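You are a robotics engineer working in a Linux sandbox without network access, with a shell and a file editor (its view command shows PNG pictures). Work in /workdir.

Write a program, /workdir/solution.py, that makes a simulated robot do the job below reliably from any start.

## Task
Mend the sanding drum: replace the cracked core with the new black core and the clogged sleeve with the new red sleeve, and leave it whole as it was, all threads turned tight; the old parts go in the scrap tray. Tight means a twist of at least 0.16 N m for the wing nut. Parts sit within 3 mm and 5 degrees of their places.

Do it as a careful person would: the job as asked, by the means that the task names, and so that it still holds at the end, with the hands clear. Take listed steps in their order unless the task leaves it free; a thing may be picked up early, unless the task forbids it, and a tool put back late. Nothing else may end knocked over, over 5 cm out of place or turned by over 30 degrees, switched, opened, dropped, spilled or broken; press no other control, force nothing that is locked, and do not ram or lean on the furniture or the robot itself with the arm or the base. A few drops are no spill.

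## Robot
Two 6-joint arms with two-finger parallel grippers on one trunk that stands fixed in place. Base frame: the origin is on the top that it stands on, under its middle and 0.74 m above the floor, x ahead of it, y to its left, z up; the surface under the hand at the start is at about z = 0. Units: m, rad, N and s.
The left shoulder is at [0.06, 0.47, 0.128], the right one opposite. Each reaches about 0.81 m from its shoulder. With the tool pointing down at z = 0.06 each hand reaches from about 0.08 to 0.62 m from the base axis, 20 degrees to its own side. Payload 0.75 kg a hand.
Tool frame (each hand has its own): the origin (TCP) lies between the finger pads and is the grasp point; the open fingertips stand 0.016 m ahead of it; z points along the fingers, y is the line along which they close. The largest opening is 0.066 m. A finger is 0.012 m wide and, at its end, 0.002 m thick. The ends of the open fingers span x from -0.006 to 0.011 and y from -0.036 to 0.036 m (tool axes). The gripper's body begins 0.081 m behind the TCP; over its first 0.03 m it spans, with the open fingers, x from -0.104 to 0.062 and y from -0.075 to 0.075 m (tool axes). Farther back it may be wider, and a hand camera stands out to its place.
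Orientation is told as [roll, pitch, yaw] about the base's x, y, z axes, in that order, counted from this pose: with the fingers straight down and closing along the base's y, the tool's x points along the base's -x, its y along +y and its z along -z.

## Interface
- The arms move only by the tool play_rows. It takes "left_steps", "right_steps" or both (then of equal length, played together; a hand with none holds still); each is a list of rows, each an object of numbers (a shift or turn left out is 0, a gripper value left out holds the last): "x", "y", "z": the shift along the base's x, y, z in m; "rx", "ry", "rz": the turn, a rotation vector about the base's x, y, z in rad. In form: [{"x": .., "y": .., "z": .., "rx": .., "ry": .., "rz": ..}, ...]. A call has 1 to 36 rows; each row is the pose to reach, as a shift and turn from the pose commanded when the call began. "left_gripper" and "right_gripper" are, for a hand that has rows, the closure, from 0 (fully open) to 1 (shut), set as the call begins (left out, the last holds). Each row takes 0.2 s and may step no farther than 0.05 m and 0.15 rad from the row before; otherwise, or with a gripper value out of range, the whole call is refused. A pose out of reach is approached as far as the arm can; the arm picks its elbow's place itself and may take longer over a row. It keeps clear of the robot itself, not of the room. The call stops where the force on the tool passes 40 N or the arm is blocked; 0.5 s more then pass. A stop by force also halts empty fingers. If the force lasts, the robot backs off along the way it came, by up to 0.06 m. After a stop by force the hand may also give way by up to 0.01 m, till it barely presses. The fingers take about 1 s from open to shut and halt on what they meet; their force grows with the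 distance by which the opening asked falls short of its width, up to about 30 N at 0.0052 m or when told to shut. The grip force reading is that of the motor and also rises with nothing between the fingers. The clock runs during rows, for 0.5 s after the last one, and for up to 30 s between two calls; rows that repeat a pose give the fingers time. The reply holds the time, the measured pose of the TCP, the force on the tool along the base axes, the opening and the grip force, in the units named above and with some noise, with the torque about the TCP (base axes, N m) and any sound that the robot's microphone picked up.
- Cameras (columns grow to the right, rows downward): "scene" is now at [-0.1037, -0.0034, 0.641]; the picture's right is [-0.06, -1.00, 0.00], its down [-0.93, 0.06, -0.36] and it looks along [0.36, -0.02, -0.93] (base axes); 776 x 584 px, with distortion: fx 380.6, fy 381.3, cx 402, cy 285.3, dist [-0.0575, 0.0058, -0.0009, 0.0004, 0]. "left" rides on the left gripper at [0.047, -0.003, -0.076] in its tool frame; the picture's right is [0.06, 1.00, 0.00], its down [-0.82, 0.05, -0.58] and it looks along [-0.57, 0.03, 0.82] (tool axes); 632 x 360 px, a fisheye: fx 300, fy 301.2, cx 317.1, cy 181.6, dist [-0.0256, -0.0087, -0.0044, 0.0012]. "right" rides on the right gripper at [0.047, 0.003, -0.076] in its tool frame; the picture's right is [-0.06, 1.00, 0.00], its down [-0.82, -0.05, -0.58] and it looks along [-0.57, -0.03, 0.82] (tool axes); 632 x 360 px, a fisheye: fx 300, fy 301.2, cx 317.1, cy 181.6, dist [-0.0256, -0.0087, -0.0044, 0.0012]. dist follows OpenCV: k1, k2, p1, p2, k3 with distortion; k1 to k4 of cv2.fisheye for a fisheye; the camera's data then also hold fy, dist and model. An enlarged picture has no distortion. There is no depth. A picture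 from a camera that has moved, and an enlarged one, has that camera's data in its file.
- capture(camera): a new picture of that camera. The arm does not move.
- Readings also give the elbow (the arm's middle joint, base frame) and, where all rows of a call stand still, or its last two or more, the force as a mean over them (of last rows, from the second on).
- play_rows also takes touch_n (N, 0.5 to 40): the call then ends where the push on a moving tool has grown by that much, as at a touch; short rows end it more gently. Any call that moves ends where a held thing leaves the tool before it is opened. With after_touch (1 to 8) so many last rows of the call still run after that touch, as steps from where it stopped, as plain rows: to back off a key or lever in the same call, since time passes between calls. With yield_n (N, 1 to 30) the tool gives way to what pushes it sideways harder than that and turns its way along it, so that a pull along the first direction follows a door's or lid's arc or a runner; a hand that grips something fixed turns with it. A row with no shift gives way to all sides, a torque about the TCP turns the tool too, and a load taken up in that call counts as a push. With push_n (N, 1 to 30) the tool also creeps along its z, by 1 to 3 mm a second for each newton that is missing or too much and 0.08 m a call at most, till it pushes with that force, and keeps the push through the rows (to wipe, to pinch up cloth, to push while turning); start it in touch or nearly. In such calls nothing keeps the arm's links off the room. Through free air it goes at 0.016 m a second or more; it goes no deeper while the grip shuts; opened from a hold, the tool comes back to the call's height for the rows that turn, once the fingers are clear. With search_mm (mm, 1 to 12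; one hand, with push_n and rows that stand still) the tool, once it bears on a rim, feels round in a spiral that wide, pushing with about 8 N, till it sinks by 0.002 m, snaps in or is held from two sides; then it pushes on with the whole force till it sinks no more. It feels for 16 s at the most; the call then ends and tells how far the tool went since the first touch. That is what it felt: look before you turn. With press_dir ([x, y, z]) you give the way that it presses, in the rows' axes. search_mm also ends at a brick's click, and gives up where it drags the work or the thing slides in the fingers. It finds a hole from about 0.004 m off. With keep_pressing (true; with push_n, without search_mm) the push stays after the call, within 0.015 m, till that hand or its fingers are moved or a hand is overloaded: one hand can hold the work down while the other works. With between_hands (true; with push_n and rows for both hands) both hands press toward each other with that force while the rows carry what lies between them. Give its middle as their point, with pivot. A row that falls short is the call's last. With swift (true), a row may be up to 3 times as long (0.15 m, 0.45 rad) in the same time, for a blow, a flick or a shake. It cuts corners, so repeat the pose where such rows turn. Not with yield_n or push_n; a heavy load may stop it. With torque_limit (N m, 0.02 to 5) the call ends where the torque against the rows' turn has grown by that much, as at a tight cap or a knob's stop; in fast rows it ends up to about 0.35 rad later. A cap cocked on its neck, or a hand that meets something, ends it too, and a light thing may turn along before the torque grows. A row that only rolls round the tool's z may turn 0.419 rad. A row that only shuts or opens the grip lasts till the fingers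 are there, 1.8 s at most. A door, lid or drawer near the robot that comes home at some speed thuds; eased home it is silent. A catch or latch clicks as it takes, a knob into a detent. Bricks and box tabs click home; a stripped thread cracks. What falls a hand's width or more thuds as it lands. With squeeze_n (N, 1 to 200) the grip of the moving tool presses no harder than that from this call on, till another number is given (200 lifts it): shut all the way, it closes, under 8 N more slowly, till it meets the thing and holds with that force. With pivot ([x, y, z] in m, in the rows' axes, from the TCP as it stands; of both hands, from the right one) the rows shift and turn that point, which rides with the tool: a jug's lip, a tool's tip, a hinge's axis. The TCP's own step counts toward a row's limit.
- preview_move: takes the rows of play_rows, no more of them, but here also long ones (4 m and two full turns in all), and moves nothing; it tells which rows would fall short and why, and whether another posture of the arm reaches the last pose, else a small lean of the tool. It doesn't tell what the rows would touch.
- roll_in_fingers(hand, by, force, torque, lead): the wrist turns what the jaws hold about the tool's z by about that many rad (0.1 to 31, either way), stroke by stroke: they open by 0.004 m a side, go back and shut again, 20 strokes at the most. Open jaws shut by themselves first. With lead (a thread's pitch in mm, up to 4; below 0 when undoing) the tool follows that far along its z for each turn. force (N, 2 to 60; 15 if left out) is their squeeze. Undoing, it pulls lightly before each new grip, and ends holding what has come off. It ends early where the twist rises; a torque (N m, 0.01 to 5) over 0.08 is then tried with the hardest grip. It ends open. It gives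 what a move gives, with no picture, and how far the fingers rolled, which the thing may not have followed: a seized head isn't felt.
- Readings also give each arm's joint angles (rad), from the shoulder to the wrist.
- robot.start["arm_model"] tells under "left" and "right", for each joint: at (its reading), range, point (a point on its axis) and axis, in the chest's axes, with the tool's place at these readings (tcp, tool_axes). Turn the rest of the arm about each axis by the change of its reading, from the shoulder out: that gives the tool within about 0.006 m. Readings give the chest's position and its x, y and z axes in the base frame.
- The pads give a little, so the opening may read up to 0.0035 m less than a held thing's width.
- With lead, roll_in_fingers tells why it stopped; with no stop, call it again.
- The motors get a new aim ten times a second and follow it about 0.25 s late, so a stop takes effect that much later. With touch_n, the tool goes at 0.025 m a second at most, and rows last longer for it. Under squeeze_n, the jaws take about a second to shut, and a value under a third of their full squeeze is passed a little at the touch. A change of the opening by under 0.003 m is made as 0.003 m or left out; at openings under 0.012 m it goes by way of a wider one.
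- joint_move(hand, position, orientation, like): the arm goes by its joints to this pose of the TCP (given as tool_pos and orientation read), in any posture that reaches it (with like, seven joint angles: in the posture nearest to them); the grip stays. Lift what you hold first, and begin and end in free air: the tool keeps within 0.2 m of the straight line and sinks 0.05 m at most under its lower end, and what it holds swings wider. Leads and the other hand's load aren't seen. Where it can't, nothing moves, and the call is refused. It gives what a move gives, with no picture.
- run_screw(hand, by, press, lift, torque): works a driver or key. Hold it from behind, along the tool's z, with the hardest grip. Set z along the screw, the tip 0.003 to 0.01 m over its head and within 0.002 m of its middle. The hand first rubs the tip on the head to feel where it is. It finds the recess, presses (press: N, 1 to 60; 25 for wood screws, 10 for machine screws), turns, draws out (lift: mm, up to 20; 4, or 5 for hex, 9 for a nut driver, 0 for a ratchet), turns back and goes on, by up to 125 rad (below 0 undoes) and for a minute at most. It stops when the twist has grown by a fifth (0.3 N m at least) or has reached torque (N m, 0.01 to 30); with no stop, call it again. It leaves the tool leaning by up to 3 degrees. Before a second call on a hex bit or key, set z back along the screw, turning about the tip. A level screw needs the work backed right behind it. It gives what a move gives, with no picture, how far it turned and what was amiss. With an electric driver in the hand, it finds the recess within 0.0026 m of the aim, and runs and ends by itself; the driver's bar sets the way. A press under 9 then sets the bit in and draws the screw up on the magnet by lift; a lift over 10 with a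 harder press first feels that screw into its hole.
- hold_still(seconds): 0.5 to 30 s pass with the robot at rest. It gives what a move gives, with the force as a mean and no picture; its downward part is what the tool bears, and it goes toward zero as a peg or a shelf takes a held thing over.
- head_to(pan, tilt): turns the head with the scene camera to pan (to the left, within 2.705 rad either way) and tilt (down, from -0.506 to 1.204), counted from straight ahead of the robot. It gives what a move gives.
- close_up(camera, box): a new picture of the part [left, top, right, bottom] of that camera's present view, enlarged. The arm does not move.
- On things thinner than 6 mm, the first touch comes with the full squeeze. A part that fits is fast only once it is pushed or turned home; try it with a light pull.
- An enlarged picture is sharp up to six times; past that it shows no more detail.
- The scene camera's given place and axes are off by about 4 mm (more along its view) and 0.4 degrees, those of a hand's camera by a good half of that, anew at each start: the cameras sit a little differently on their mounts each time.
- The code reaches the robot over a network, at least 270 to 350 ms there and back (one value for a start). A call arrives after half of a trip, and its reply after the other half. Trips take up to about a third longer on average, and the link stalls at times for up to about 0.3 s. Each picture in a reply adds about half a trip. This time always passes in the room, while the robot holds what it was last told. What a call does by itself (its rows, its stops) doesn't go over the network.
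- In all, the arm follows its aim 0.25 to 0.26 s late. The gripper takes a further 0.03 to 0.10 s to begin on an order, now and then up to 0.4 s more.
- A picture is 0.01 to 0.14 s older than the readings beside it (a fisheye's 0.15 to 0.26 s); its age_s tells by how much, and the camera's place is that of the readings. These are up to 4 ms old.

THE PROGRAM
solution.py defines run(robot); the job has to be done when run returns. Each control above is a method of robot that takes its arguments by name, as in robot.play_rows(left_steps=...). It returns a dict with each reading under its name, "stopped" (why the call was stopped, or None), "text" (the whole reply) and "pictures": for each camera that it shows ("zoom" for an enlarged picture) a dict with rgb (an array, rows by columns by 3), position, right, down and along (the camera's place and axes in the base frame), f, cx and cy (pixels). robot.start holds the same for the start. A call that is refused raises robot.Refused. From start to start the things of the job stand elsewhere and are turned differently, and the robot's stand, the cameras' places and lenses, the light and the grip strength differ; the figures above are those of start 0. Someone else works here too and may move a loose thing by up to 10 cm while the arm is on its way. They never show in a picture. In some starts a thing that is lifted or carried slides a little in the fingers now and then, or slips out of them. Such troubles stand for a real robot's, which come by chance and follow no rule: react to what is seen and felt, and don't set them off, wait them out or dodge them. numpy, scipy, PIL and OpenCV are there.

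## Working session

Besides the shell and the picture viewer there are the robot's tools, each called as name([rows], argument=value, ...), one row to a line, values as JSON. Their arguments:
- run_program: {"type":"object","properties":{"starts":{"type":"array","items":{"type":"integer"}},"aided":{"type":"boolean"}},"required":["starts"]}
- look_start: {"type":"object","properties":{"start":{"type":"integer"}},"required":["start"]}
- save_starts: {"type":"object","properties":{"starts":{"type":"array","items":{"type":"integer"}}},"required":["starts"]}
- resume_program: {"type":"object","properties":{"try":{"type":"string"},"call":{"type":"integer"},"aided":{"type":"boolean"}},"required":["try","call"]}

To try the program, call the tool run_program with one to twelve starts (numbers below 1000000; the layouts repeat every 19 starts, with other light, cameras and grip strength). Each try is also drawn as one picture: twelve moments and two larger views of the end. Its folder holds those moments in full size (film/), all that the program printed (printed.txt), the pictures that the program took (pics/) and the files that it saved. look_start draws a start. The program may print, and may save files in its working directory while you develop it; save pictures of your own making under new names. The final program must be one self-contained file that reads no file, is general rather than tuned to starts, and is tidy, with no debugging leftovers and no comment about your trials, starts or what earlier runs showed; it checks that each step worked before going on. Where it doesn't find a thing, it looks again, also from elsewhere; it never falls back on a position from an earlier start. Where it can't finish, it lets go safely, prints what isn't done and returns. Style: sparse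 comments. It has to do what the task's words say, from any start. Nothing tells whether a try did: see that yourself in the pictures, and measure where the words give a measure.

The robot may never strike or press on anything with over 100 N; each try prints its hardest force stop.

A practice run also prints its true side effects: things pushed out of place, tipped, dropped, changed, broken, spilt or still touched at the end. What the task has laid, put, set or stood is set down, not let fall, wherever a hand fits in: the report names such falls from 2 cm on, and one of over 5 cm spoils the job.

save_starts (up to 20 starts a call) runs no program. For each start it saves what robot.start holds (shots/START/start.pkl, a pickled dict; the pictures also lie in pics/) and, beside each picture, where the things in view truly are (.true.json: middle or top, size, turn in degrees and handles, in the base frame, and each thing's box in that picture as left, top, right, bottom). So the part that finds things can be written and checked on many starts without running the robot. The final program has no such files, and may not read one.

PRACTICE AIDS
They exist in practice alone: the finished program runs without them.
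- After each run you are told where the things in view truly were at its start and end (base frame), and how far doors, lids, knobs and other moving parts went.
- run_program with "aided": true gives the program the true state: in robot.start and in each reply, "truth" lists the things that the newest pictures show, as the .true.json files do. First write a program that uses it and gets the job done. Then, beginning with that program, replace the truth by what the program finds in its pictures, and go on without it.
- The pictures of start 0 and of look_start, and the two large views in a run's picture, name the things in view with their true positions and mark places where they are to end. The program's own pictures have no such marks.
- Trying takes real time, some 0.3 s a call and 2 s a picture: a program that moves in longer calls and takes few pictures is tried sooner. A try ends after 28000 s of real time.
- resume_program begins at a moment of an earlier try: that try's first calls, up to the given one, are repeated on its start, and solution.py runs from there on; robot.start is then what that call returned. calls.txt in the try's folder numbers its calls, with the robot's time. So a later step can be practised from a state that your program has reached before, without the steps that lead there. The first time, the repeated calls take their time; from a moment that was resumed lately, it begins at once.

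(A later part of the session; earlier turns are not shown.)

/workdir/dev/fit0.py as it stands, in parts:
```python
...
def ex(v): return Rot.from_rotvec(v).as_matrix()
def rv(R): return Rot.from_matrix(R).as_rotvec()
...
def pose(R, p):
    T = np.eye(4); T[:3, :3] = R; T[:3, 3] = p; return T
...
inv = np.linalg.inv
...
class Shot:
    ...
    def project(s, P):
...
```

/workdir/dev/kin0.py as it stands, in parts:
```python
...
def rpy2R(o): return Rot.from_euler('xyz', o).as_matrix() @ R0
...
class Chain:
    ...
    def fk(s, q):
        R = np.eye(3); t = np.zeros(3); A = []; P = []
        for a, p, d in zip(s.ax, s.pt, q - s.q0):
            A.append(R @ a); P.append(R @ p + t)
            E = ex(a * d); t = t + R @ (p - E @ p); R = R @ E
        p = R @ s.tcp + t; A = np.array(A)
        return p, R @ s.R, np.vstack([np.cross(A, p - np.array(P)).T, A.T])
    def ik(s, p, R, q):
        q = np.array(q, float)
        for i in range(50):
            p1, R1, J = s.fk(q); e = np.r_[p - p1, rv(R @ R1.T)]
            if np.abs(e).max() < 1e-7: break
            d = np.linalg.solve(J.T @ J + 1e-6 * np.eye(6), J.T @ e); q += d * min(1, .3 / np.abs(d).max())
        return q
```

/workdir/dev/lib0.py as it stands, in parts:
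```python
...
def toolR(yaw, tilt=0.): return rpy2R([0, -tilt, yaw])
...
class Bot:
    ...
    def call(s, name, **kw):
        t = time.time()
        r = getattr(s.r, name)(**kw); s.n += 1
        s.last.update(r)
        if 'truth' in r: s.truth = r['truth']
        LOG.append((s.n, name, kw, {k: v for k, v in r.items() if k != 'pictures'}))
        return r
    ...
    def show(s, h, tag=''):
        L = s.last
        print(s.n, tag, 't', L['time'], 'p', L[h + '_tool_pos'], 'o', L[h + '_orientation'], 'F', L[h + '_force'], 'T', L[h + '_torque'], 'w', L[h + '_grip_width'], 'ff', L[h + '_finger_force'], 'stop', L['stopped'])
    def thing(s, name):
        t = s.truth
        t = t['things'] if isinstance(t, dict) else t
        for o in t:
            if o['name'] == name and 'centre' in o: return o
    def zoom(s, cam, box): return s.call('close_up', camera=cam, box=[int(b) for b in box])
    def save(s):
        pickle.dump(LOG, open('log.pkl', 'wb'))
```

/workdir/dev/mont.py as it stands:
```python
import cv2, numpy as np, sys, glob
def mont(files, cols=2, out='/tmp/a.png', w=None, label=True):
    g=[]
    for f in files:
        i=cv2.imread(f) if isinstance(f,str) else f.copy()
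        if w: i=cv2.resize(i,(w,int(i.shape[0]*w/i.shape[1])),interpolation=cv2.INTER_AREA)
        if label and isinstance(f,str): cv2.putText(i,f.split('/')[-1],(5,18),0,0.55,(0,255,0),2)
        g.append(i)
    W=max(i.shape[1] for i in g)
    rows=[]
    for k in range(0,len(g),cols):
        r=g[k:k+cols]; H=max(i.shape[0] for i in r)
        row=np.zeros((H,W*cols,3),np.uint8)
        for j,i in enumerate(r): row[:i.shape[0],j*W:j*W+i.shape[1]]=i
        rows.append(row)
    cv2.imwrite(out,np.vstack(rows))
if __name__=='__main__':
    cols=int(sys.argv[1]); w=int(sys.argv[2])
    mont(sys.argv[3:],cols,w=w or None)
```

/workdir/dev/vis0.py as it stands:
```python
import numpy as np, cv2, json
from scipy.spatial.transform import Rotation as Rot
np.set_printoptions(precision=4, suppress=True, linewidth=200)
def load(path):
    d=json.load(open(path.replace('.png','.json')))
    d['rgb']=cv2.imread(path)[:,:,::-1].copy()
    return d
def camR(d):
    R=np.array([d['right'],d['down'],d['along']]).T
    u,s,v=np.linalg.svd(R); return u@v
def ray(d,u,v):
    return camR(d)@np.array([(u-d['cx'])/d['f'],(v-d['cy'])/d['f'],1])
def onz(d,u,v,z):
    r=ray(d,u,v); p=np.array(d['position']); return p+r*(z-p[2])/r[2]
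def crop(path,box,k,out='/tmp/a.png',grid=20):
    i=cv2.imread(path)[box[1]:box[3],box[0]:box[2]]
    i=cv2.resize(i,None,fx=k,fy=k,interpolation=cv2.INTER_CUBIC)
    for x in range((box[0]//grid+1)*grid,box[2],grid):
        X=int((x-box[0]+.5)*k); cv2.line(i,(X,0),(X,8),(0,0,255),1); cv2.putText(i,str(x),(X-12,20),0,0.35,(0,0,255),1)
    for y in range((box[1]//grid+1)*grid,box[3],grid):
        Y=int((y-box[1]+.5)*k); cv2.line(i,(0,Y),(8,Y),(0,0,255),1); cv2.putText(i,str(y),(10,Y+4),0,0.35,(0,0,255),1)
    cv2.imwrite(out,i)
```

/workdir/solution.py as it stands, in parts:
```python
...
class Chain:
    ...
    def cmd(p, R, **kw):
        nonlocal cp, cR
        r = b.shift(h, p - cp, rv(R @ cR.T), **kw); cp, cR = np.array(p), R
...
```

View /tmp/a.png

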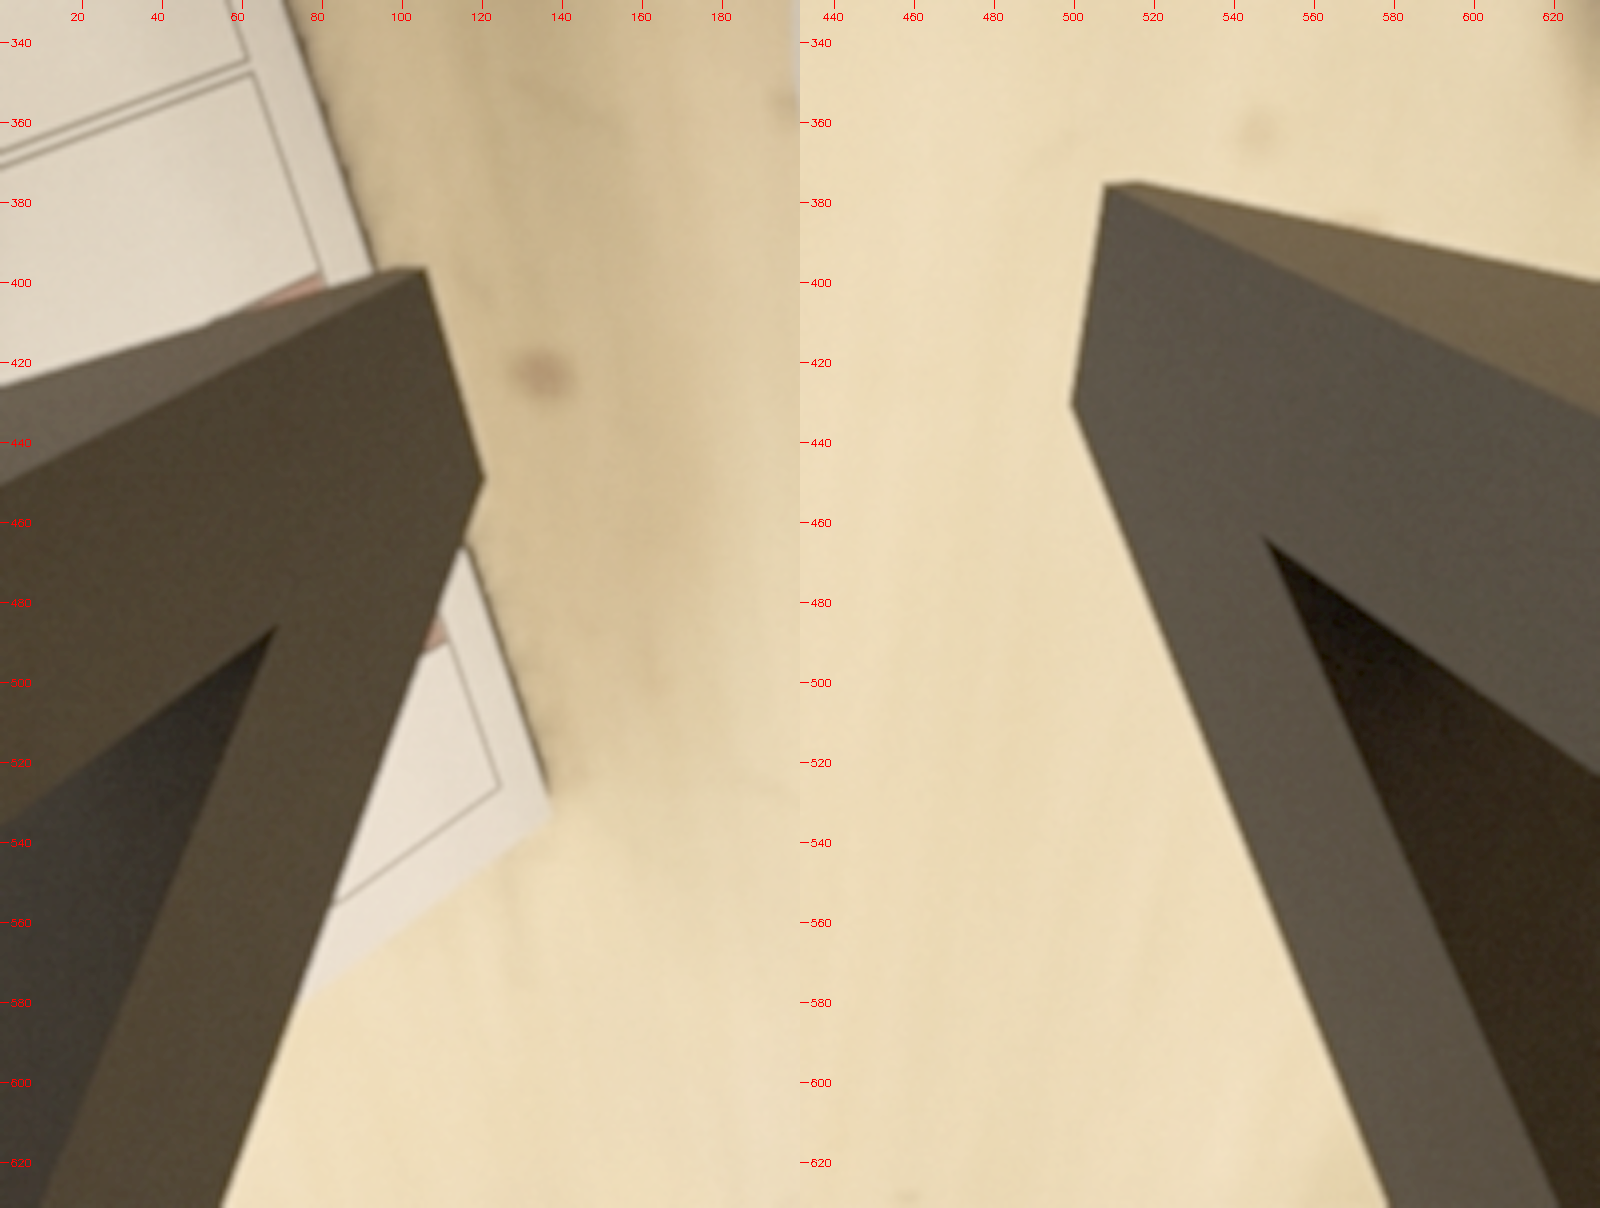

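```bash
cd /workdir/dev; cat > a3.py <<'EOF'
from fit0 import *
from vis0 import load
from kin0 import rpy2R
import pickle
from mont import mont
np.set_printoptions(precision=2, suppress=True, linewidth=200)
s=Shot(load('../runs/005_start0/pics/111_zoom.png'))
st=pickle.load(open('../shots/0/start.pkl','rb'))
def mount(st,h): return inv(pose(rpy2R(st[h+'_orientation']),st[h+'_tool_pos']))@Shot(st['pictures'][h]).T
M=mount(st,'right'); print(M[:3,3]*1000)
for u in [(106,396),(121,449),(507.5,375.3),(499,430.5),(55,631),(578,631),(0,451),(631,433.5)]:
    d=M[:3,:3]@np.r_[(np.array(u)-s.c)/s.f,1]
    print(u,(M[:3,3]+d*(.016-M[2,3])/d[2])*1000)
ims=[]
for k in range(19):
    st=pickle.load(open(f'../shots/{k}/start.pkl','rb'))
    for h in ('left','right'):
        M=mount(st,h); p=st['pictures'][h]
        print(k,h,M[:3,3]*1000,np.degrees(rv(M[:3,:3])),p['f'],p['cx'],p['cy'],p['rgb'].shape,st[h+'_grip_width'],st[h+'_tool_pos'],st[h+'_orientation'])
        sh=Shot(p); sh.T=M; im=p['rgb'][:,:,::-1].copy()
        for P in ([.006,.033,.016],[-.006,.033,.016],[.006,-.033,.016],[-.006,-.033,.016]):
            cv2.circle(im,tuple(sh.project(np.array(P)).round().astype(int)),2,(0,255,0),-1)
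        if k<10: ims.append(im)
mont(ims,4,w=480)
EOF
python3 a3.py
```

```text
[ 46.63   3.71 -76.25]
(106, 396) [  9.27 -34.66  16.  ]
(121, 449) [ -1.   -34.74  16.  ]
(507.5, 375.3) [ 8.74 33.49 16.  ]
(499, 430.5) [-1.49 33.3  16.  ]
(55, 631) [-46.4  -61.89  16.  ]
(578, 631) [-53.8   57.48  16.  ]
(0, 451) [ -0.04 -56.82  16.  ]
(631, 433.5) [-3.55 56.88 16.  ]
0 left [ 46.3   -2.76 -75.17] [-28.04 -26.57  83.63] 300.0 317.1 181.6 (360, 632, 3) 0.066 [0.3498, 0.3317, 0.3109] [0.007, 0.012, -0.002]
0 right [ 46.63   3.71 -76.25] [-26.88 -28.6   90.32] 300.0 317.1 181.6 (360, 632, 3) 0.066 [0.3005, -0.4702, 0.3252] [-0.002, 0.012, -0.003]
1 left [ 47.8   -2.92 -75.05] [-28.15 -26.28  83.57] 300.0 317.1 181.6 (360, 632, 3) 0.0659 [0.3051, 0.3295, 0.311] [0.005, 0.012, -0.002]
1 right [ 47.07   2.11 -76.03] [-26.83 -28.37  90.19] 300.0 317.1 181.6 (360, 632, 3) 0.0659 [0.3009, -0.4699, 0.3253] [0.0, 0.01, -0.002]
2 left [ 47.26  -3.53 -75.22] [-28.21 -26.44  83.57] 300.0 317.1 181.6 (360, 632, 3) 0.066 [0.292, 0.1998, 0.3104] [0.01, 0.009, -0.004]
2 right [ 46.42   2.32 -76.02] [-26.91 -28.56  90.29] 300.0 317.1 181.6 (360, 632, 3) 0.066 [0.2815, -0.0658, 0.3094] [-0.014, 0.007, 0.004]
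3 left [ 46.78  -2.42 -75.11] [-28.01 -26.48  83.66] 300.0 317.1 181.6 (360, 632, 3) 0.066 [0.2771, 0.3139, 0.3113] [0.009, 0.009, 0.0]
3 right [ 47.52   3.62 -76.04] [-26.83 -28.53  90.25] 300.0 317.1 181.6 (360, 632, 3) 0.066 [0.3006, -0.4698, 0.3252] [-0.001, 0.012, 0.0]
4 left [ 47.5   -2.58 -74.94] [-28.07 -26.48  83.65] 300.0 317.1 181.6 (360, 632, 3) 0.066 [0.3214, 0.3362, 0.3109] [0.003, 0.012, 0.0]
4 right [ 47.93   1.56 -76.33] [-26.83 -28.55  90.14] 300.0 317.1 181.6 (360, 632, 3) 0.066 [0.3006, -0.47, 0.3252] [0.002, 0.012, -0.004]
5 left [ 46.65  -2.41 -75.26] [-28.09 -26.47  83.59] 300.0 317.1 181.6 (360, 632, 3) 0.0659 [0.314, 0.2764, 0.311] [0.009, 0.01, -0.002]
5 right [ 47.36   3.34 -76.24] [-26.84 -28.54  90.2 ] 300.0 317.1 181.6 (360, 632, 3) 0.0659 [0.3005, -0.4702, 0.3255] [-0.002, 0.01, 0.002]
6 left [ 46.05  -3.34 -75.06] [-28.04 -26.38  83.62] 300.0 317.1 181.6 (360, 632, 3) 0.066 [0.397, 0.4709, 0.3041] [-0.002, 0.014, -0.002]
6 right [ 46.86   3.75 -76.28] [-26.85 -28.5   90.23] 300.0 317.1 181.6 (360, 632, 3) 0.066 [0.2809, -0.2145, 0.3105] [-0.011, 0.01, 0.002]
7 left [ 47.69  -3.2  -75.39] [-28.   -26.48  83.67] 300.0 317.1 181.6 (360, 632, 3) 0.066 [0.2892, 0.3916, 0.3586] [0.004, 0.009, 0.002]
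7 right [ 46.13   2.33 -76.1 ] [-26.81 -28.61  90.32] 300.0 317.1 181.6 (360, 632, 3) 0.066 [0.3008, -0.47, 0.3253] [-0.002, 0.011, 0.004]
8 left [ 47.61  -2.45 -75.05] [-28.11 -26.41  83.75] 300.0 317.1 181.6 (360, 632, 3) 0.066 [0.3972, 0.4693, 0.3047] [0.002, 0.016, 0.0]
8 right [ 47.57   1.93 -75.9 ] [-26.78 -28.49  90.32] 300.0 317.1 181.6 (360, 632, 3) 0.066 [0.3006, -0.1849, 0.3099] [-0.01, 0.009, 0.004]
9 left [ 46.87  -2.34 -75.11] [-28.1  -26.49  83.64] 300.0 317.1 181.6 (360, 632, 3) 0.0659 [0.3059, 0.1774, 0.3102] [0.012, 0.009, -0.003]
9 right [ 47.83   2.83 -76.11] [-26.85 -28.48  90.15] 300.0 317.1 181.6 (360, 632, 3) 0.0659 [0.2723, -0.0967, 0.3095] [-0.014, 0.007, 0.002]
10 left [ 47.82  -2.89 -75.1 ] [-28.13 -26.4   83.58] 300.0 317.1 181.6 (360, 632, 3) 0.0659 [0.3074, 0.2841, 0.3391] [0.008, 0.011, -0.002]
10 right [ 47.37   1.95 -76.13] [-26.82 -28.51  90.21] 300.0 317.1 181.6 (360, 632, 3) 0.0659 [0.3007, -0.4701, 0.3255] [-0.002, 0.01, -0.002]
11 left [ 47.01  -2.48 -75.31] [-28.14 -26.38  83.54] 300.0 317.1 181.6 (360, 632, 3) 0.066 [0.26, 0.1261, 0.3101] [0.012, 0.007, -0.004]
11 right [ 47.62   3.02 -76.12] [-26.87 -28.52  90.2 ] 300.0 317.1 181.6 (360, 632, 3) 0.066 [0.2747, -0.0888, 0.3094] [-0.014, 0.007, 0.004]
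12 left [ 47.47  -2.97 -75.11] [-28.12 -26.55  83.66] 300.0 317.1 181.6 (360, 632, 3) 0.0659 [0.2928, 0.1983, 0.3104] [0.011, 0.009, -0.002]
12 right [ 46.47   1.68 -76.19] [-26.91 -28.53  90.2 ] 300.0 317.1 181.6 (360, 632, 3) 0.0659 [0.282, -0.0604, 0.3105] [-0.01, 0.005, 0.003]
13 left [ 46.91  -2.43 -75.21] [-28.03 -26.47  83.55] 300.0 317.1 181.6 (360, 632, 3) 0.066 [0.2557, 0.135, 0.31] [0.014, 0.007, -0.004]
13 right [ 47.52   3.27 -76.11] [-26.81 -28.54  90.14] 300.0 317.1 181.6 (360, 632, 3) 0.066 [0.2682, -0.1075, 0.3099] [-0.012, 0.007, 0.004]
14 left [ 47.57  -2.49 -75.3 ] [-28.18 -26.54  83.59] 300.0 317.1 181.6 (360, 632, 3) 0.0659 [0.2988, 0.1892, 0.3104] [0.01, 0.009, -0.003]
14 right [ 47.5    1.97 -76.26] [-26.94 -28.55  90.12] 300.0 317.1 181.6 (360, 632, 3) 0.0659 [0.2801, -0.0692, 0.3094] [-0.014, 0.008, 0.003]
15 left [ 47.5   -2.44 -75.14] [-28.12 -26.46  83.62] 300.0 317.1 181.6 (360, 632, 3) 0.066 [0.2856, 0.405, 0.3114] [0.002, 0.012, -0.002]
15 right [ 48.11   2.29 -76.22] [-26.91 -28.57  90.21] 300.0 317.1 181.6 (360, 632, 3) 0.066 [0.3008, -0.4692, 0.325] [0.002, 0.012, 0.005]
16 left [ 47.18  -3.32 -75.11] [-28.02 -26.43  83.65] 300.0 317.1 181.6 (360, 632, 3) 0.0661 [0.3019, 0.2903, 0.311] [0.009, 0.009, 0.0]
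16 right [ 46.62   2.56 -76.34] [-26.78 -28.53  90.18] 300.0 317.1 181.6 (360, 632, 3) 0.0661 [0.3006, -0.4696, 0.325] [0.002, 0.012, -0.002]
17 left [ 46.57  -2.61 -75.02] [-28.07 -26.44  83.6 ] 300.0 317.1 181.6 (360, 632, 3) 0.066 [0.2815, 0.2145, 0.3108] [0.011, 0.009, -0.003]
17 right [ 47.06   3.62 -76.21] [-26.76 -28.52  90.22] 300.0 317.1 181.6 (360, 632, 3) 0.066 [0.2819, -0.0622, 0.3097] [-0.012, 0.005, 0.005]
18 left [ 46.87  -3.12 -74.91] [-28.11 -26.38  83.54] 300.0 317.1 181.6 (360, 632, 3) 0.066 [0.3053, 0.2861, 0.3112] [0.009, 0.009, -0.002]
18 right [ 45.83   2.78 -76.2 ] [-26.87 -28.47  90.2 ] 300.0 317.1 181.6 (360, 632, 3) 0.066 [0.3005, -0.4699, 0.3252] [0.0, 0.011, 0.004]
```

View /tmp/a.png

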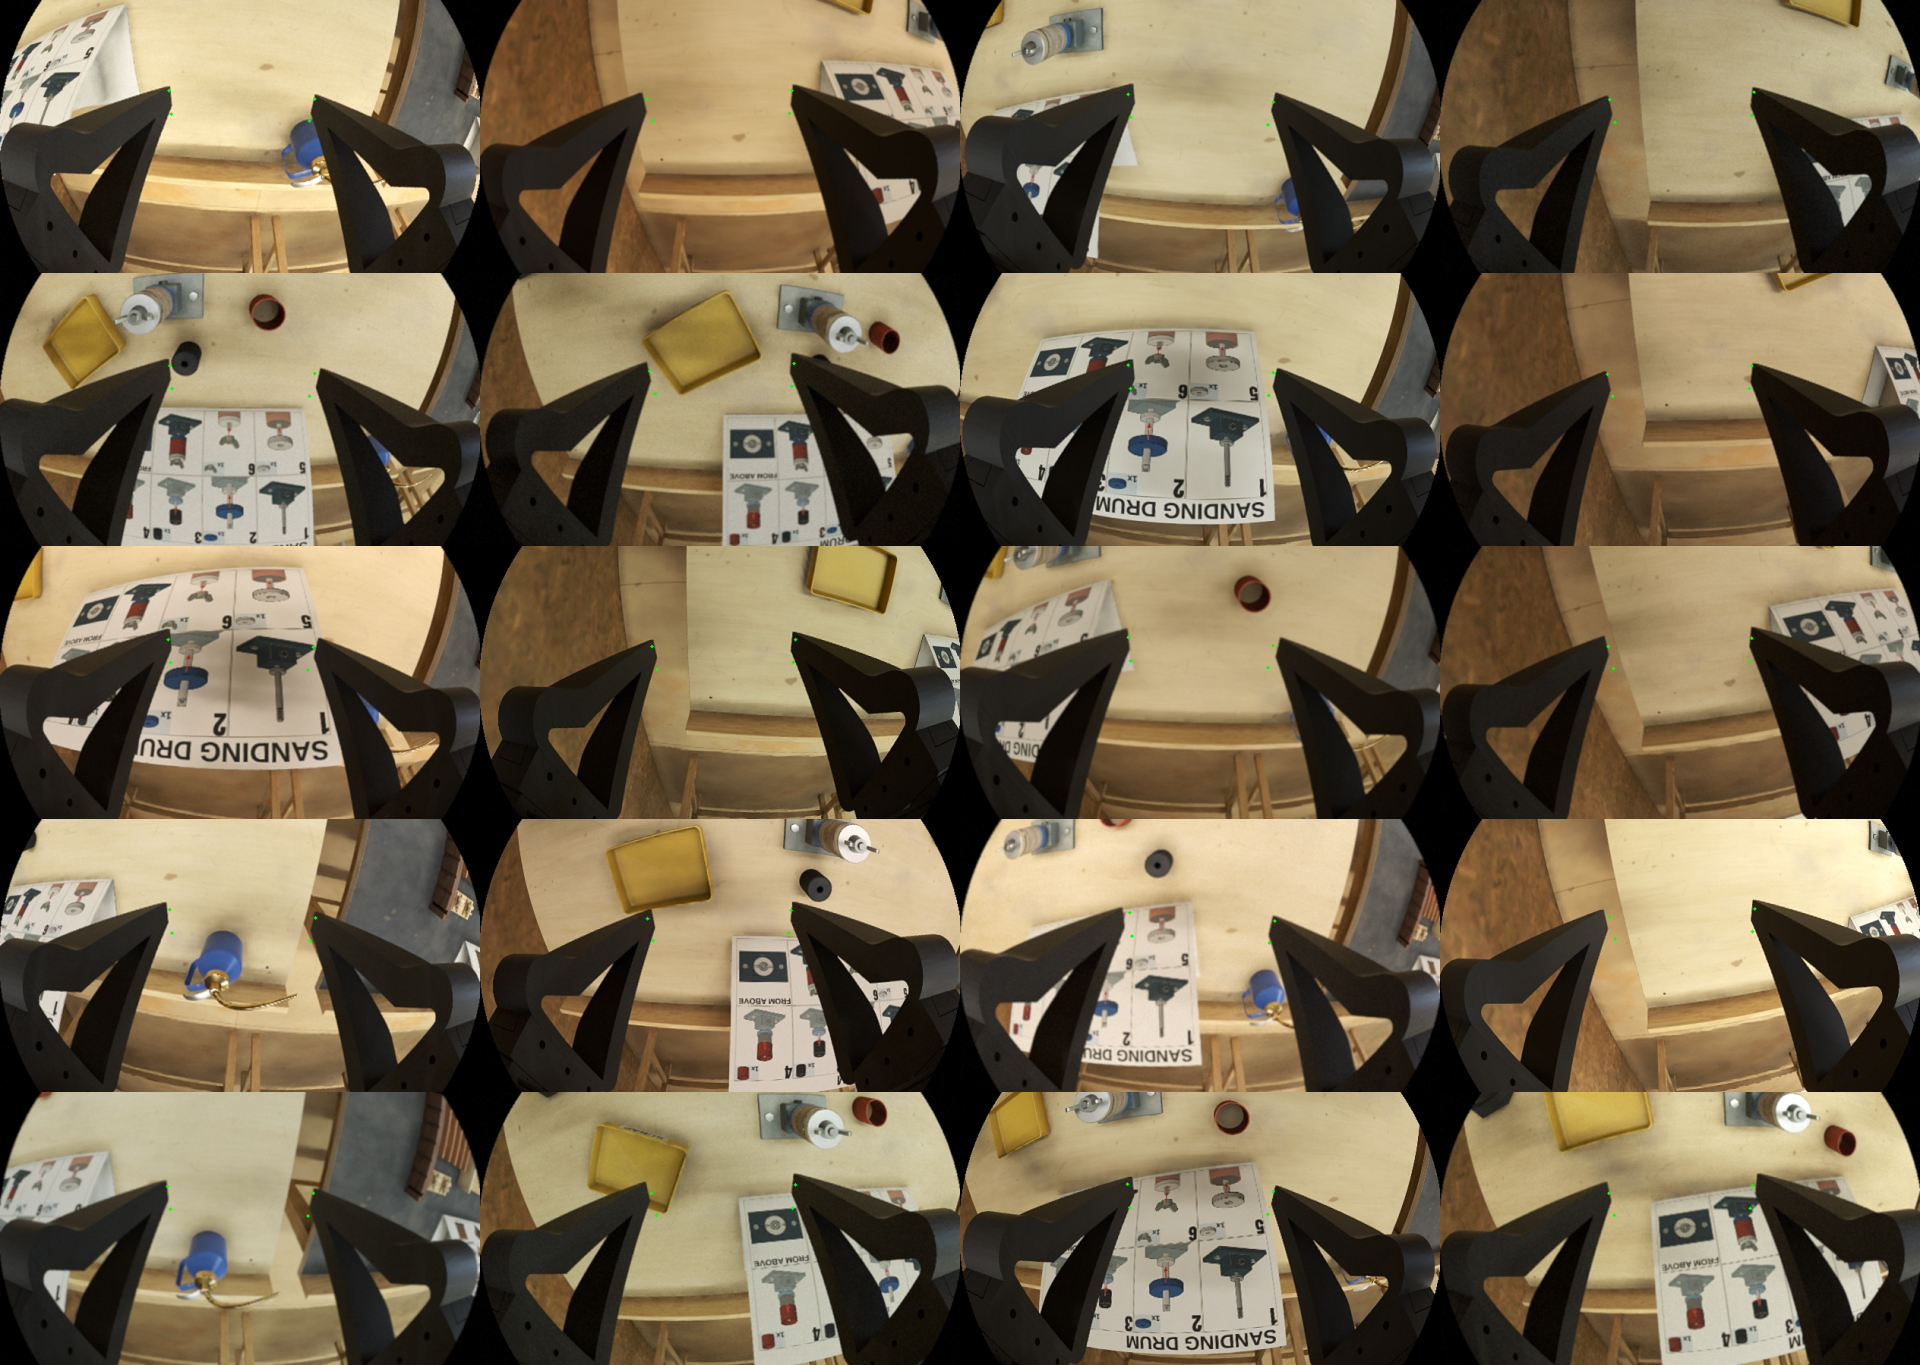

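```bash
cd /workdir/dev; cat > ctl0.py <<'EOF'
class Arm:
    def __init__(s, b, h):
        s.b, s.h = b, h; s.ch = Chain(b.r.start, h); s.cmd = s.read()
        s.mid = np.array([0, -.015, 0, 0, 0, 0.]); s.half = np.array([.002, .0135, .003, .003, .002, .003]); s.dir = np.zeros(6)
        s.C = np.eye(4); s.verbose = True
    def read(s): p, R = s.b.pose(s.h); return pose(R, p)
    def true(s): return s.C @ s.read()
    def q(s):
        T = s.read(); return s.ch.ik(T[:3, 3], T[:3, :3], np.array(s.b.last[s.h + '_joint angles'])[s.ch.idx])
    def play(s, poses, grip=None, **kw):
        rows = [dict(zip(('x', 'y', 'z', 'rx', 'ry', 'rz'), map(float, np.r_[T[:3, 3] - s.cmd[:3, 3], rv(T[:3, :3] @ s.cmd[:3, :3].T)]))) for T in poses]
        kw[s.h + '_steps'] = rows
        if grip is not None: kw[s.h + '_gripper'] = float(grip)
        r = s.b.call('play_rows', **kw); s.cmd = poses[-1]
        return r
    def lag(s):
        q = s.q(); return s.ch.ik(s.cmd[:3, 3], s.cmd[:3, :3], q) - q
    def move(s, T, step=.02, astep=.1, learn=.6, tag='', **kw):
        T = inv(s.C) @ T; A = s.read(); d = T[:3, 3] - A[:3, 3]; w = rv(T[:3, :3] @ A[:3, :3].T)
        n = max(1, int(np.ceil(max(np.linalg.norm(d) / step, np.linalg.norm(w) / astep))))
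        q = q0 = s.q(); poses = []
        for i in range(1, n + 1):
            q1 = s.ch.ik(A[:3, 3] + d * i / n, ex(w * i / n) @ A[:3, :3], q)
            s.dir = np.where(np.abs(q1 - q) > .001, np.sign(q1 - q), 0); q = q1
            p, R, _ = s.ch.fk(q + s.mid + s.dir * s.half); poses.append(pose(R, p))
        poses.append(poses[-1])
        for i in range(0, len(poses), 36):
            r = s.play(poses[i:i + 36], **kw)
            if r['stopped']: break
        lag = s.lag(); moved = (s.dir != 0)
        if not r['stopped']: s.mid += learn * moved * (lag - s.dir * s.half - s.mid)
        B = s.read()
        if s.verbose: print(s.b.n, s.h, tag, 'err', ((B[:3, 3] - T[:3, 3]) * 1000).round(1), np.degrees(rv(B[:3, :3] @ T[:3, :3].T)).round(1), 'dir', s.dir.astype(int), 'lag', (lag * 1000).round().astype(int), 'q', q.round(2), 'F', r[s.h + '_force'], r['stopped'] or '')
        return r
    def settle(s, T, tol=.001, n=5, **kw):
        for i in range(n):
            s.move(T, **kw); e = s.true()[:3, 3] - T[:3, 3]
            if np.linalg.norm(e[:2]) < tol and abs(e[2]) < 1.5 * tol: break
    def grip(s, g, n=5, **kw): return s.play([s.cmd] * n, grip=g, **kw)
    def roll(s, a, dz=0., astep=.3, hold=1, **kw):
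        n = int(np.ceil(abs(a) / astep)); z = s.cmd[:3, 2]
        return s.play([pose(ex(-z * a * min(1, i / n)) @ s.cmd[:3, :3], s.cmd[:3, 3] - z * dz * min(1, i / n)) for i in range(1, n + 1 + hold)], **kw)
def tr(b, *names):
    return ' | '.join('%s %s y%s t%s' % (n, o['centre'], o['yaw'], o['tilt']) for n in names for o in [b.thing(n)] if o)
EOF
cat > e3.py <<'EOF'
def run(robot):
    b = Bot(robot); h = 'right'; a = Arm(b, h)
    c = np.array([.2, -.01, 0])
    E = ex(np.radians([-1.9, .05, 3.6])); p = np.array([.194, -.005, .21]); a.C = pose(E, p + [.0027, -.0066, -.0043] - E @ p)
    def at(z, yaw=0): return pose(toolR(yaw), c + [0, 0, z])
    a.move(at(.26), step=.03); a.settle(at(.19)); b.zoom(h, [187, 0, 447, 200])
    a.settle(at(.161)); b.zoom(h, [187, 0, 447, 200]); b.zoom('scene', [360, 170, 430, 250])
    a.grip(1, squeeze_n=20); b.show(h, 'gripped'); b.zoom(h, [187, 0, 447, 200])
    for i in range(8):
        a.roll(.05); b.show(h, 'turn'); print('   ', tr(b, 'wing nut'))
    a.roll(np.pi - .4, .00075); b.show(h, 'turn'); b.zoom(h, [187, 0, 447, 200]); print('   ', tr(b, 'wing nut'))
    for k in range(4):
        a.grip(0, 3); a.roll(-np.pi); b.show(h, 'back'); a.grip(1, 4); b.show(h, 'grip')
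        a.roll(np.pi, .00075); b.show(h, 'turn'); print('   ', tr(b, 'wing nut'))
    a.grip(0, 3); a.roll(-np.pi); b.zoom(h, [187, 0, 447, 200]); b.zoom('scene', [360, 170, 430, 250]); print('   ', tr(b, 'wing nut'))
    b.save()
EOF
cat lib0.py kin0.py fit0.py ctl0.py e3.py > ../solution.py
```

```text
(no output)
```

run_program(starts=[0], aided=true)

```text
start 0: the program ran to its end; ended at 77 s after 40 calls; force stops 0; side effects: none; picture: runs/006_start0/film.png
truly, at the start (base frame, m): guide wheel middle [0.2, -0.01, 0.068], turned -90.0 degrees; black core middle [0.18, 0.303, 0.025], turned 166.0 degrees; red sleeve middle [0.007, 0.253, 0.025], turned -158.0 degrees; clamp washer middle [0.2, -0.01, 0.13], turned -90.0 degrees; wing nut middle [0.2, -0.01, 0.149], turned -90.0 degrees; cracked core middle [0.2, -0.01, 0.099], turned -90.0 degrees; clogged sleeve middle [0.2, -0.01, 0.099], turned -90.0 degrees; scrap tray top [0.161, -0.278, 0.004], turned -99.0 degrees; oil can middle [0.53, 0.52, 0.093], turned -60.0 degrees; scrap tray middle [0.161, -0.278, 0.018], turned -99.0 degrees
truly, at the end (base frame, m): guide wheel middle [0.2, -0.01, 0.068], turned -90.0 degrees; black core middle [0.18, 0.303, 0.025], turned 166.0 degrees; red sleeve middle [0.007, 0.253, 0.025], turned -158.0 degrees; clamp washer middle [0.2, -0.01, 0.13], turned -90.0 degrees; wing nut middle [0.2, -0.01, 0.152], turned 96.0 degrees; cracked core middle [0.2, -0.01, 0.099], turned -90.0 degrees; clogged sleeve middle [0.2, -0.01, 0.099], turned -90.0 degrees; scrap tray top [0.161, -0.278, 0.004], turned -99.0 degrees; leaflet middle [0.416, -0.065, 0.133], turned -84.0 degrees; scrap tray middle [0.161, -0.278, 0.018], turned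 -99.0 degrees; oil can middle [0.53, 0.52, 0.093], turned -60.0 degrees
[-2.2, -7.3, 1.3] T [-0.3, -0.06, -0.2] w 0.0476 ff 17.9 stop None
    wing nut [0.2, -0.01, 0.149] y-75.0 t0
17 turn t 23.6 p [0.1984, -0.0035, 0.1646] o [0.028, -0.007, 0.262] F [-2.2, -6.0, -1.4] T [0.1, -0.03, -0.17] w 0.0476 ff 17.4 stop None
    wing nut [0.2, -0.01, 0.149] y-72.0 t0
18 turn t 24.8 p [0.1983, -0.0034, 0.1646] o [0.028, -0.009, 0.323] F [-1.4, 0.1, 5.6] T [-0.4, 0.01, -0.13] w 0.0476 ff 17.6 stop None
    wing nut [0.2, -0.01, 0.149] y-69.0 t0
19 turn t 27.8 p [0.193, -0.0044, 0.1646] o [-0.021, -0.028, 3.073] F [-6.7, -16.7, -3.4] T [-0.1, -0.08, -0.06] w 0.0476 ff 17.5 stop None
    wing nut [0.2, -0.01, 0.149] y88.0 t0
22 back t 33.2 p [0.1993, -0.0017, 0.1635] o [0.031, -0.002, -0.063] F [1.6, 2.0, 0.7] T [-0.15, 0.07, 0.01] w 0.0656 ff 0.1 stop None
23 grip t 35.5 p [0.2005, -0.0043, 0.163] o [0.019, 0.0, -0.066] F [-2.6, -11.9, 0.0] T [0.44, 0.0, 0.02] w 0.0476 ff 16.8 stop None
24 turn t 38.8 p [0.191, -0.0044, 0.1632] o [-0.009, -0.033, 3.079] F [-6.1, -15.1, 0.2] T [0.05, -0.08, -0.09] w 0.0472 ff 15.8 stop None
    wing nut [0.2, -0.01, 0.15] y-90.0 t0
26 back t 43.6 p [0.1999, -0.0008, 0.1621] o [0.031, 0.0, -0.059] F [1.4, 2.4, -0.8] T [0.17, 0.02, -0.04] w 0.066 ff 0.0 stop None
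27 grip t 46.0 p [0.2006, -0.0044, 0.1619] o [0.014, -0.002, -0.063] F [-2.6, -12.1, -0.8] T [0.34, -0.04, 0.02] w 0.046 ff 17.5 stop None
28 turn t 49.3 p [0.1909, -0.0044, 0.1618] o [-0.007, -0.033, 3.077] F [-7.2, -18.3, -3.3] T [0.19, -0.13, -0.1] w 0.0456 ff 16.2 stop None
    wing nut [0.2, -0.01, 0.151] y91.0 t0
30 back t 54.4 p [0.1996, -0.0021, 0.1624] o [0.024, 0.0, -0.059] F [-0.6, -4.7, -5.1] T [0.19, -0.03, 0.02] w 0.0656 ff 0.1 stop None
31 grip t 57.0 p [0.2007, -0.0043, 0.1627] o [0.015, -0.002, -0.063] F [0.5, 0.7, 2.3] T [-0.23, 0.12, 0.02] w 0.046 ff 17.3 stop None
32 turn t 60.2 p [0.1909, -0.0044, 0.1625] o [-0.005, -0.033, 3.077] F [-7.9, -20.9, -3.7] T [0.41, -0.14, -0.11] w 0.0456 ff 16.0 stop None
    wing nut [0.2, -0.01, 0.152] y-87.0 t0
34 back t 65.3 p [0.1998, -0.0011, 0.1648] o [0.026, 0.0, -0.065] F [-0.2, 0.2, -0.8] T [-0.01, 0.03, 0.02] w 0.0656 ff 0.1 stop None
35 grip t 67.9 p [0.2019, -0.0044, 0.163] o [0.012, -0.002, -0.068] F [1.3, -0.9, 0.3] T [-0.13, 0.09, -0.02] w 0.0458 ff 17.5 stop None
36 turn t 71.2 p [0.1901, -0.0043, 0.1627] o [0.0, -0.035, 3.079] F [-8.1, -20.5, -3.3] T [0.38, -0.06, -0.1] w 0.0456 ff 16.5 stop None
    wing nut [0.2, -0.01, 0.152] y96.0 t0
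    wing nut [0.2, -0.01, 0.152] y96.0 t0
```

```bash
cd /workdir; d=$(ls -d runs/* | tail -1); cat $d/printed.txt; python3 dev/mont.py 4 480 $d/pics/*zoom.png
```

```text
1 right  err [-0.6 -1.4 -1.8] [-1.  -0.5  0.3] dir [ 1  1 -1 -1  1  1] lag [-4 -6 -1 12 -9  7] q [1.28 0.5  0.73 0.01 1.88 1.35] F [-4.5, -13.7, -7.3] 
2 right  err [ 0.3 -0.5 -0.5] [-0.3 -0.3 -0.2] dir [-1 -1  1  1 -1  0] lag [ -8 -33   5  19 -12  -3] q [1.28 0.44 1.07 0.01 1.6  1.34] F [4.1, 14.9, 4.1] 
4 right  err [-0.4  0.  -1.6] [-0.  -0.  -0.3] dir [ 0  1  1  1 -1 -1] lag [-6 -5 -1 16 -5 -7] q [1.28 0.44 1.16 0.01 1.51 1.34] F [0.4, 4.4, 2.7] 
5 right  err [-1.3 -0.7 -0.5] [-0.1  0.2 -0.3] dir [ 0  0 -1  0  1 -1] lag [ -6 -17  -9  11  -4 -11] q [1.28 0.44 1.16 0.01 1.51 1.34] F [1.0, 3.1, -0.2] 
6 right  err [ 0.3  0.4 -0.7] [ 0.2 -0.1  0.2] dir [-1  1 -1 -1  0 -1] lag [ -7  -4 -12  11   2  -5] q [1.28 0.44 1.16 0.01 1.51 1.34] F [-2.5, -8.4, -2.3] 
9 gripped t 14.1 p [0.1983, -0.0042, 0.1645] o [0.023, 0.002, -0.063] F [-4.4, -15.6, 0.4] T [0.35, 0.02, 0.01] w 0.0476 ff 17.6 stop None
11 turn t 15.8 p [0.1983, -0.0042, 0.1644] o [0.023, 0.0, -0.049] F [-0.9, -0.1, 4.9] T [-0.29, -0.01, -0.33] w 0.0476 ff 17.6 stop None
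    wing nut [0.2, -0.01, 0.149] y-90.0 t0
12 turn t 17.1 p [0.1984, -0.0041, 0.1644] o [0.024, 0.0, 0.0] F [-0.5, 0.3, 6.2] T [-0.29, 0.06, -0.29] w 0.0476 ff 17.7 stop None
    wing nut [0.2, -0.01, 0.149] y-87.0 t0
13 turn t 18.4 p [0.1984, -0.004, 0.1644] o [0.025, -0.002, 0.047] F [-2.5, -5.8, 2.5] T [-0.27, 0.02, -0.3] w 0.0476 ff 17.2 stop None
    wing nut [0.2, -0.01, 0.149] y-85.0 t0
14 turn t 19.6 p [0.1985, -0.0038, 0.1644] o [0.026, -0.002, 0.105] F [-2.1, -4.9, 1.8] T [-0.32, -0.07, -0.31] w 0.0476 ff 18.1 stop None
    wing nut [0.2, -0.01, 0.149] y-81.0 t0
15 turn t 20.8 p [0.1984, -0.0037, 0.1644] o [0.026, -0.004, 0.157] F [-2.6, -8.0, -0.8] T [-0.2, -0.08, -0.25] w 0.0476 ff 17.9 stop None
    wing nut [0.2, -0.01, 0.149] y-78.0 t0
16 turn t 22.1 p [0.1984, -0.0037, 0.1646] o [0.026, -0.005, 0.216] F [-2.2, -7.3, 1.3] T [-0.3, -0.06, -0.2] w 0.0476 ff 17.9 stop None
    wing nut [0.2, -0.01, 0.149] y-75.0 t0
17 turn t 23.6 p [0.1984, -0.0035, 0.1646] o [0.028, -0.007, 0.262] F [-2.2, -6.0, -1.4] T [0.1, -0.03, -0.17] w 0.0476 ff 17.4 stop None
    wing nut [0.2, -0.01, 0.149] y-72.0 t0
18 turn t 24.8 p [0.1983, -0.0034, 0.1646] o [0.028, -0.009, 0.323] F [-1.4, 0.1, 5.6] T [-0.4, 0.01, -0.13] w 0.0476 ff 17.6 stop None
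    wing nut [0.2, -0.01, 0.149] y-69.0 t0
19 turn t 27.8 p [0.193, -0.0044, 0.1646] o [-0.021, -0.028, 3.073] F [-6.7, -16.7, -3.4] T [-0.1, -0.08, -0.06] w 0.0476 ff 17.5 stop None
    wing nut [0.2, -0.01, 0.149] y88.0 t0
22 back t 33.2 p [0.1993, -0.0017, 0.1635] o [0.031, -0.002, -0.063] F [1.6, 2.0, 0.7] T [-0.15, 0.07, 0.01] w 0.0656 ff 0.1 stop None
23 grip t 35.5 p [0.2005, -0.0043, 0.163] o [0.019, 0.0, -0.066] F [-2.6, -11.9, 0.0] T [0.44, 0.0, 0.02] w 0.0476 ff 16.8 stop None
24 turn t 38.8 p [0.191, -0.0044, 0.1632] o [-0.009, -0.033, 3.079] F [-6.1, -15.1, 0.2] T [0.05, -0.08, -0.09] w 0.0472 ff 15.8 stop None
    wing nut [0.2, -0.01, 0.15] y-90.0 t0
26 back t 43.6 p [0.1999, -0.0008, 0.1621] o [0.031, 0.0, -0.059] F [1.4, 2.4, -0.8] T [0.17, 0.02, -0.04] w 0.066 ff 0.0 stop None
27 grip t 46.0 p [0.2006, -0.0044, 0.1619] o [0.014, -0.002, -0.063] F [-2.6, -12.1, -0.8] T [0.34, -0.04, 0.02] w 0.046 ff 17.5 stop None
28 turn t 49.3 p [0.1909, -0.0044, 0.1618] o [-0.007, -0.033, 3.077] F [-7.2, -18.3, -3.3] T [0.19, -0.13, -0.1] w 0.0456 ff 16.2 stop None
    wing nut [0.2, -0.01, 0.151] y91.0 t0
30 back t 54.4 p [0.1996, -0.0021, 0.1624] o [0.024, 0.0, -0.059] F [-0.6, -4.7, -5.1] T [0.19, -0.03, 0.02] w 0.0656 ff 0.1 stop None
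31 grip t 57.0 p [0.2007, -0.0043, 0.1627] o [0.015, -0.002, -0.063] F [0.5, 0.7, 2.3] T [-0.23, 0.12, 0.02] w 0.046 ff 17.3 stop None
32 turn t 60.2 p [0.1909, -0.0044, 0.1625] o [-0.005, -0.033, 3.077] F [-7.9, -20.9, -3.7] T [0.41, -0.14, -0.11] w 0.0456 ff 16.0 stop None
    wing nut [0.2, -0.01, 0.152] y-87.0 t0
34 back t 65.3 p [0.1998, -0.0011, 0.1648] o [0.026, 0.0, -0.065] F [-0.2, 0.2, -0.8] T [-0.01, 0.03, 0.02] w 0.0656 ff 0.1 stop None
35 grip t 67.9 p [0.2019, -0.0044, 0.163] o [0.012, -0.002, -0.068] F [1.3, -0.9, 0.3] T [-0.13, 0.09, -0.02] w 0.0458 ff 17.5 stop None
36 turn t 71.2 p [0.1901, -0.0043, 0.1627] o [0.0, -0.035, 3.079] F [-8.1, -20.5, -3.3] T [0.38, -0.06, -0.1] w 0.0456 ff 16.5 stop None
    wing nut [0.2, -0.01, 0.152] y96.0 t0
    wing nut [0.2, -0.01, 0.152] y96.0 t0
```

View /tmp/a.png

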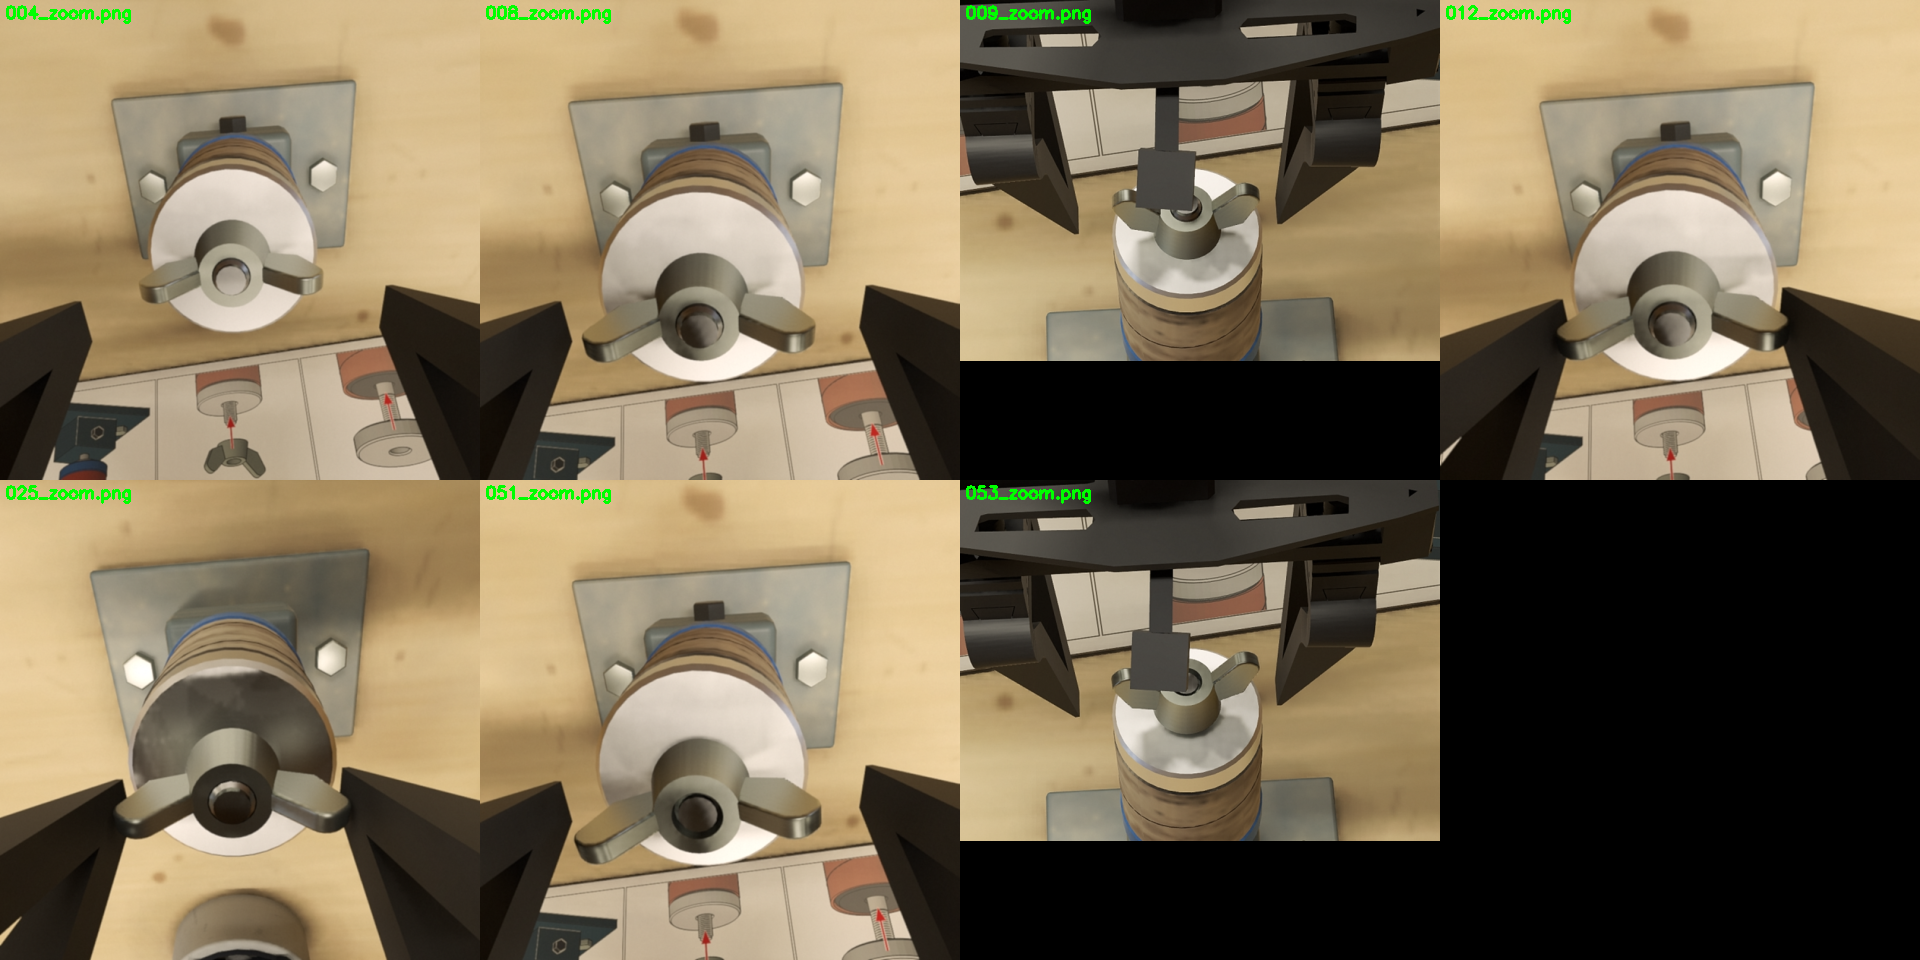

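```bash
cd /workdir/dev; cat > e4.py <<'EOF'
def run(robot):
    b = Bot(robot); h = 'right'
    print(robot.start.keys())
    for by in (-1.0, -3.14, -6.28):
        r = b.call('roll_in_fingers', hand=h, by=by, lead=-1.5, force=15); b.show(h); print(r['text'][-500:]); print('   ', tr(b, 'wing nut'))
        b.zoom(h, [187, 0, 447, 200])
    b.save()
EOF
cat lib0.py kin0.py fit0.py ctl0.py e4.py > ../solution.py; head -12 ../runs/006_start0/calls.txt
```

```text
1 4.1 s play_rows
2 6.0 s play_rows
3 6.3 s close_up
4 7.9 s play_rows
5 9.2 s play_rows
6 10.4 s play_rows
7 10.7 s close_up
8 11.2 s close_up
9 14.1 s play_rows
10 14.4 s close_up
11 15.8 s play_rows
12 17.1 s play_rows
```

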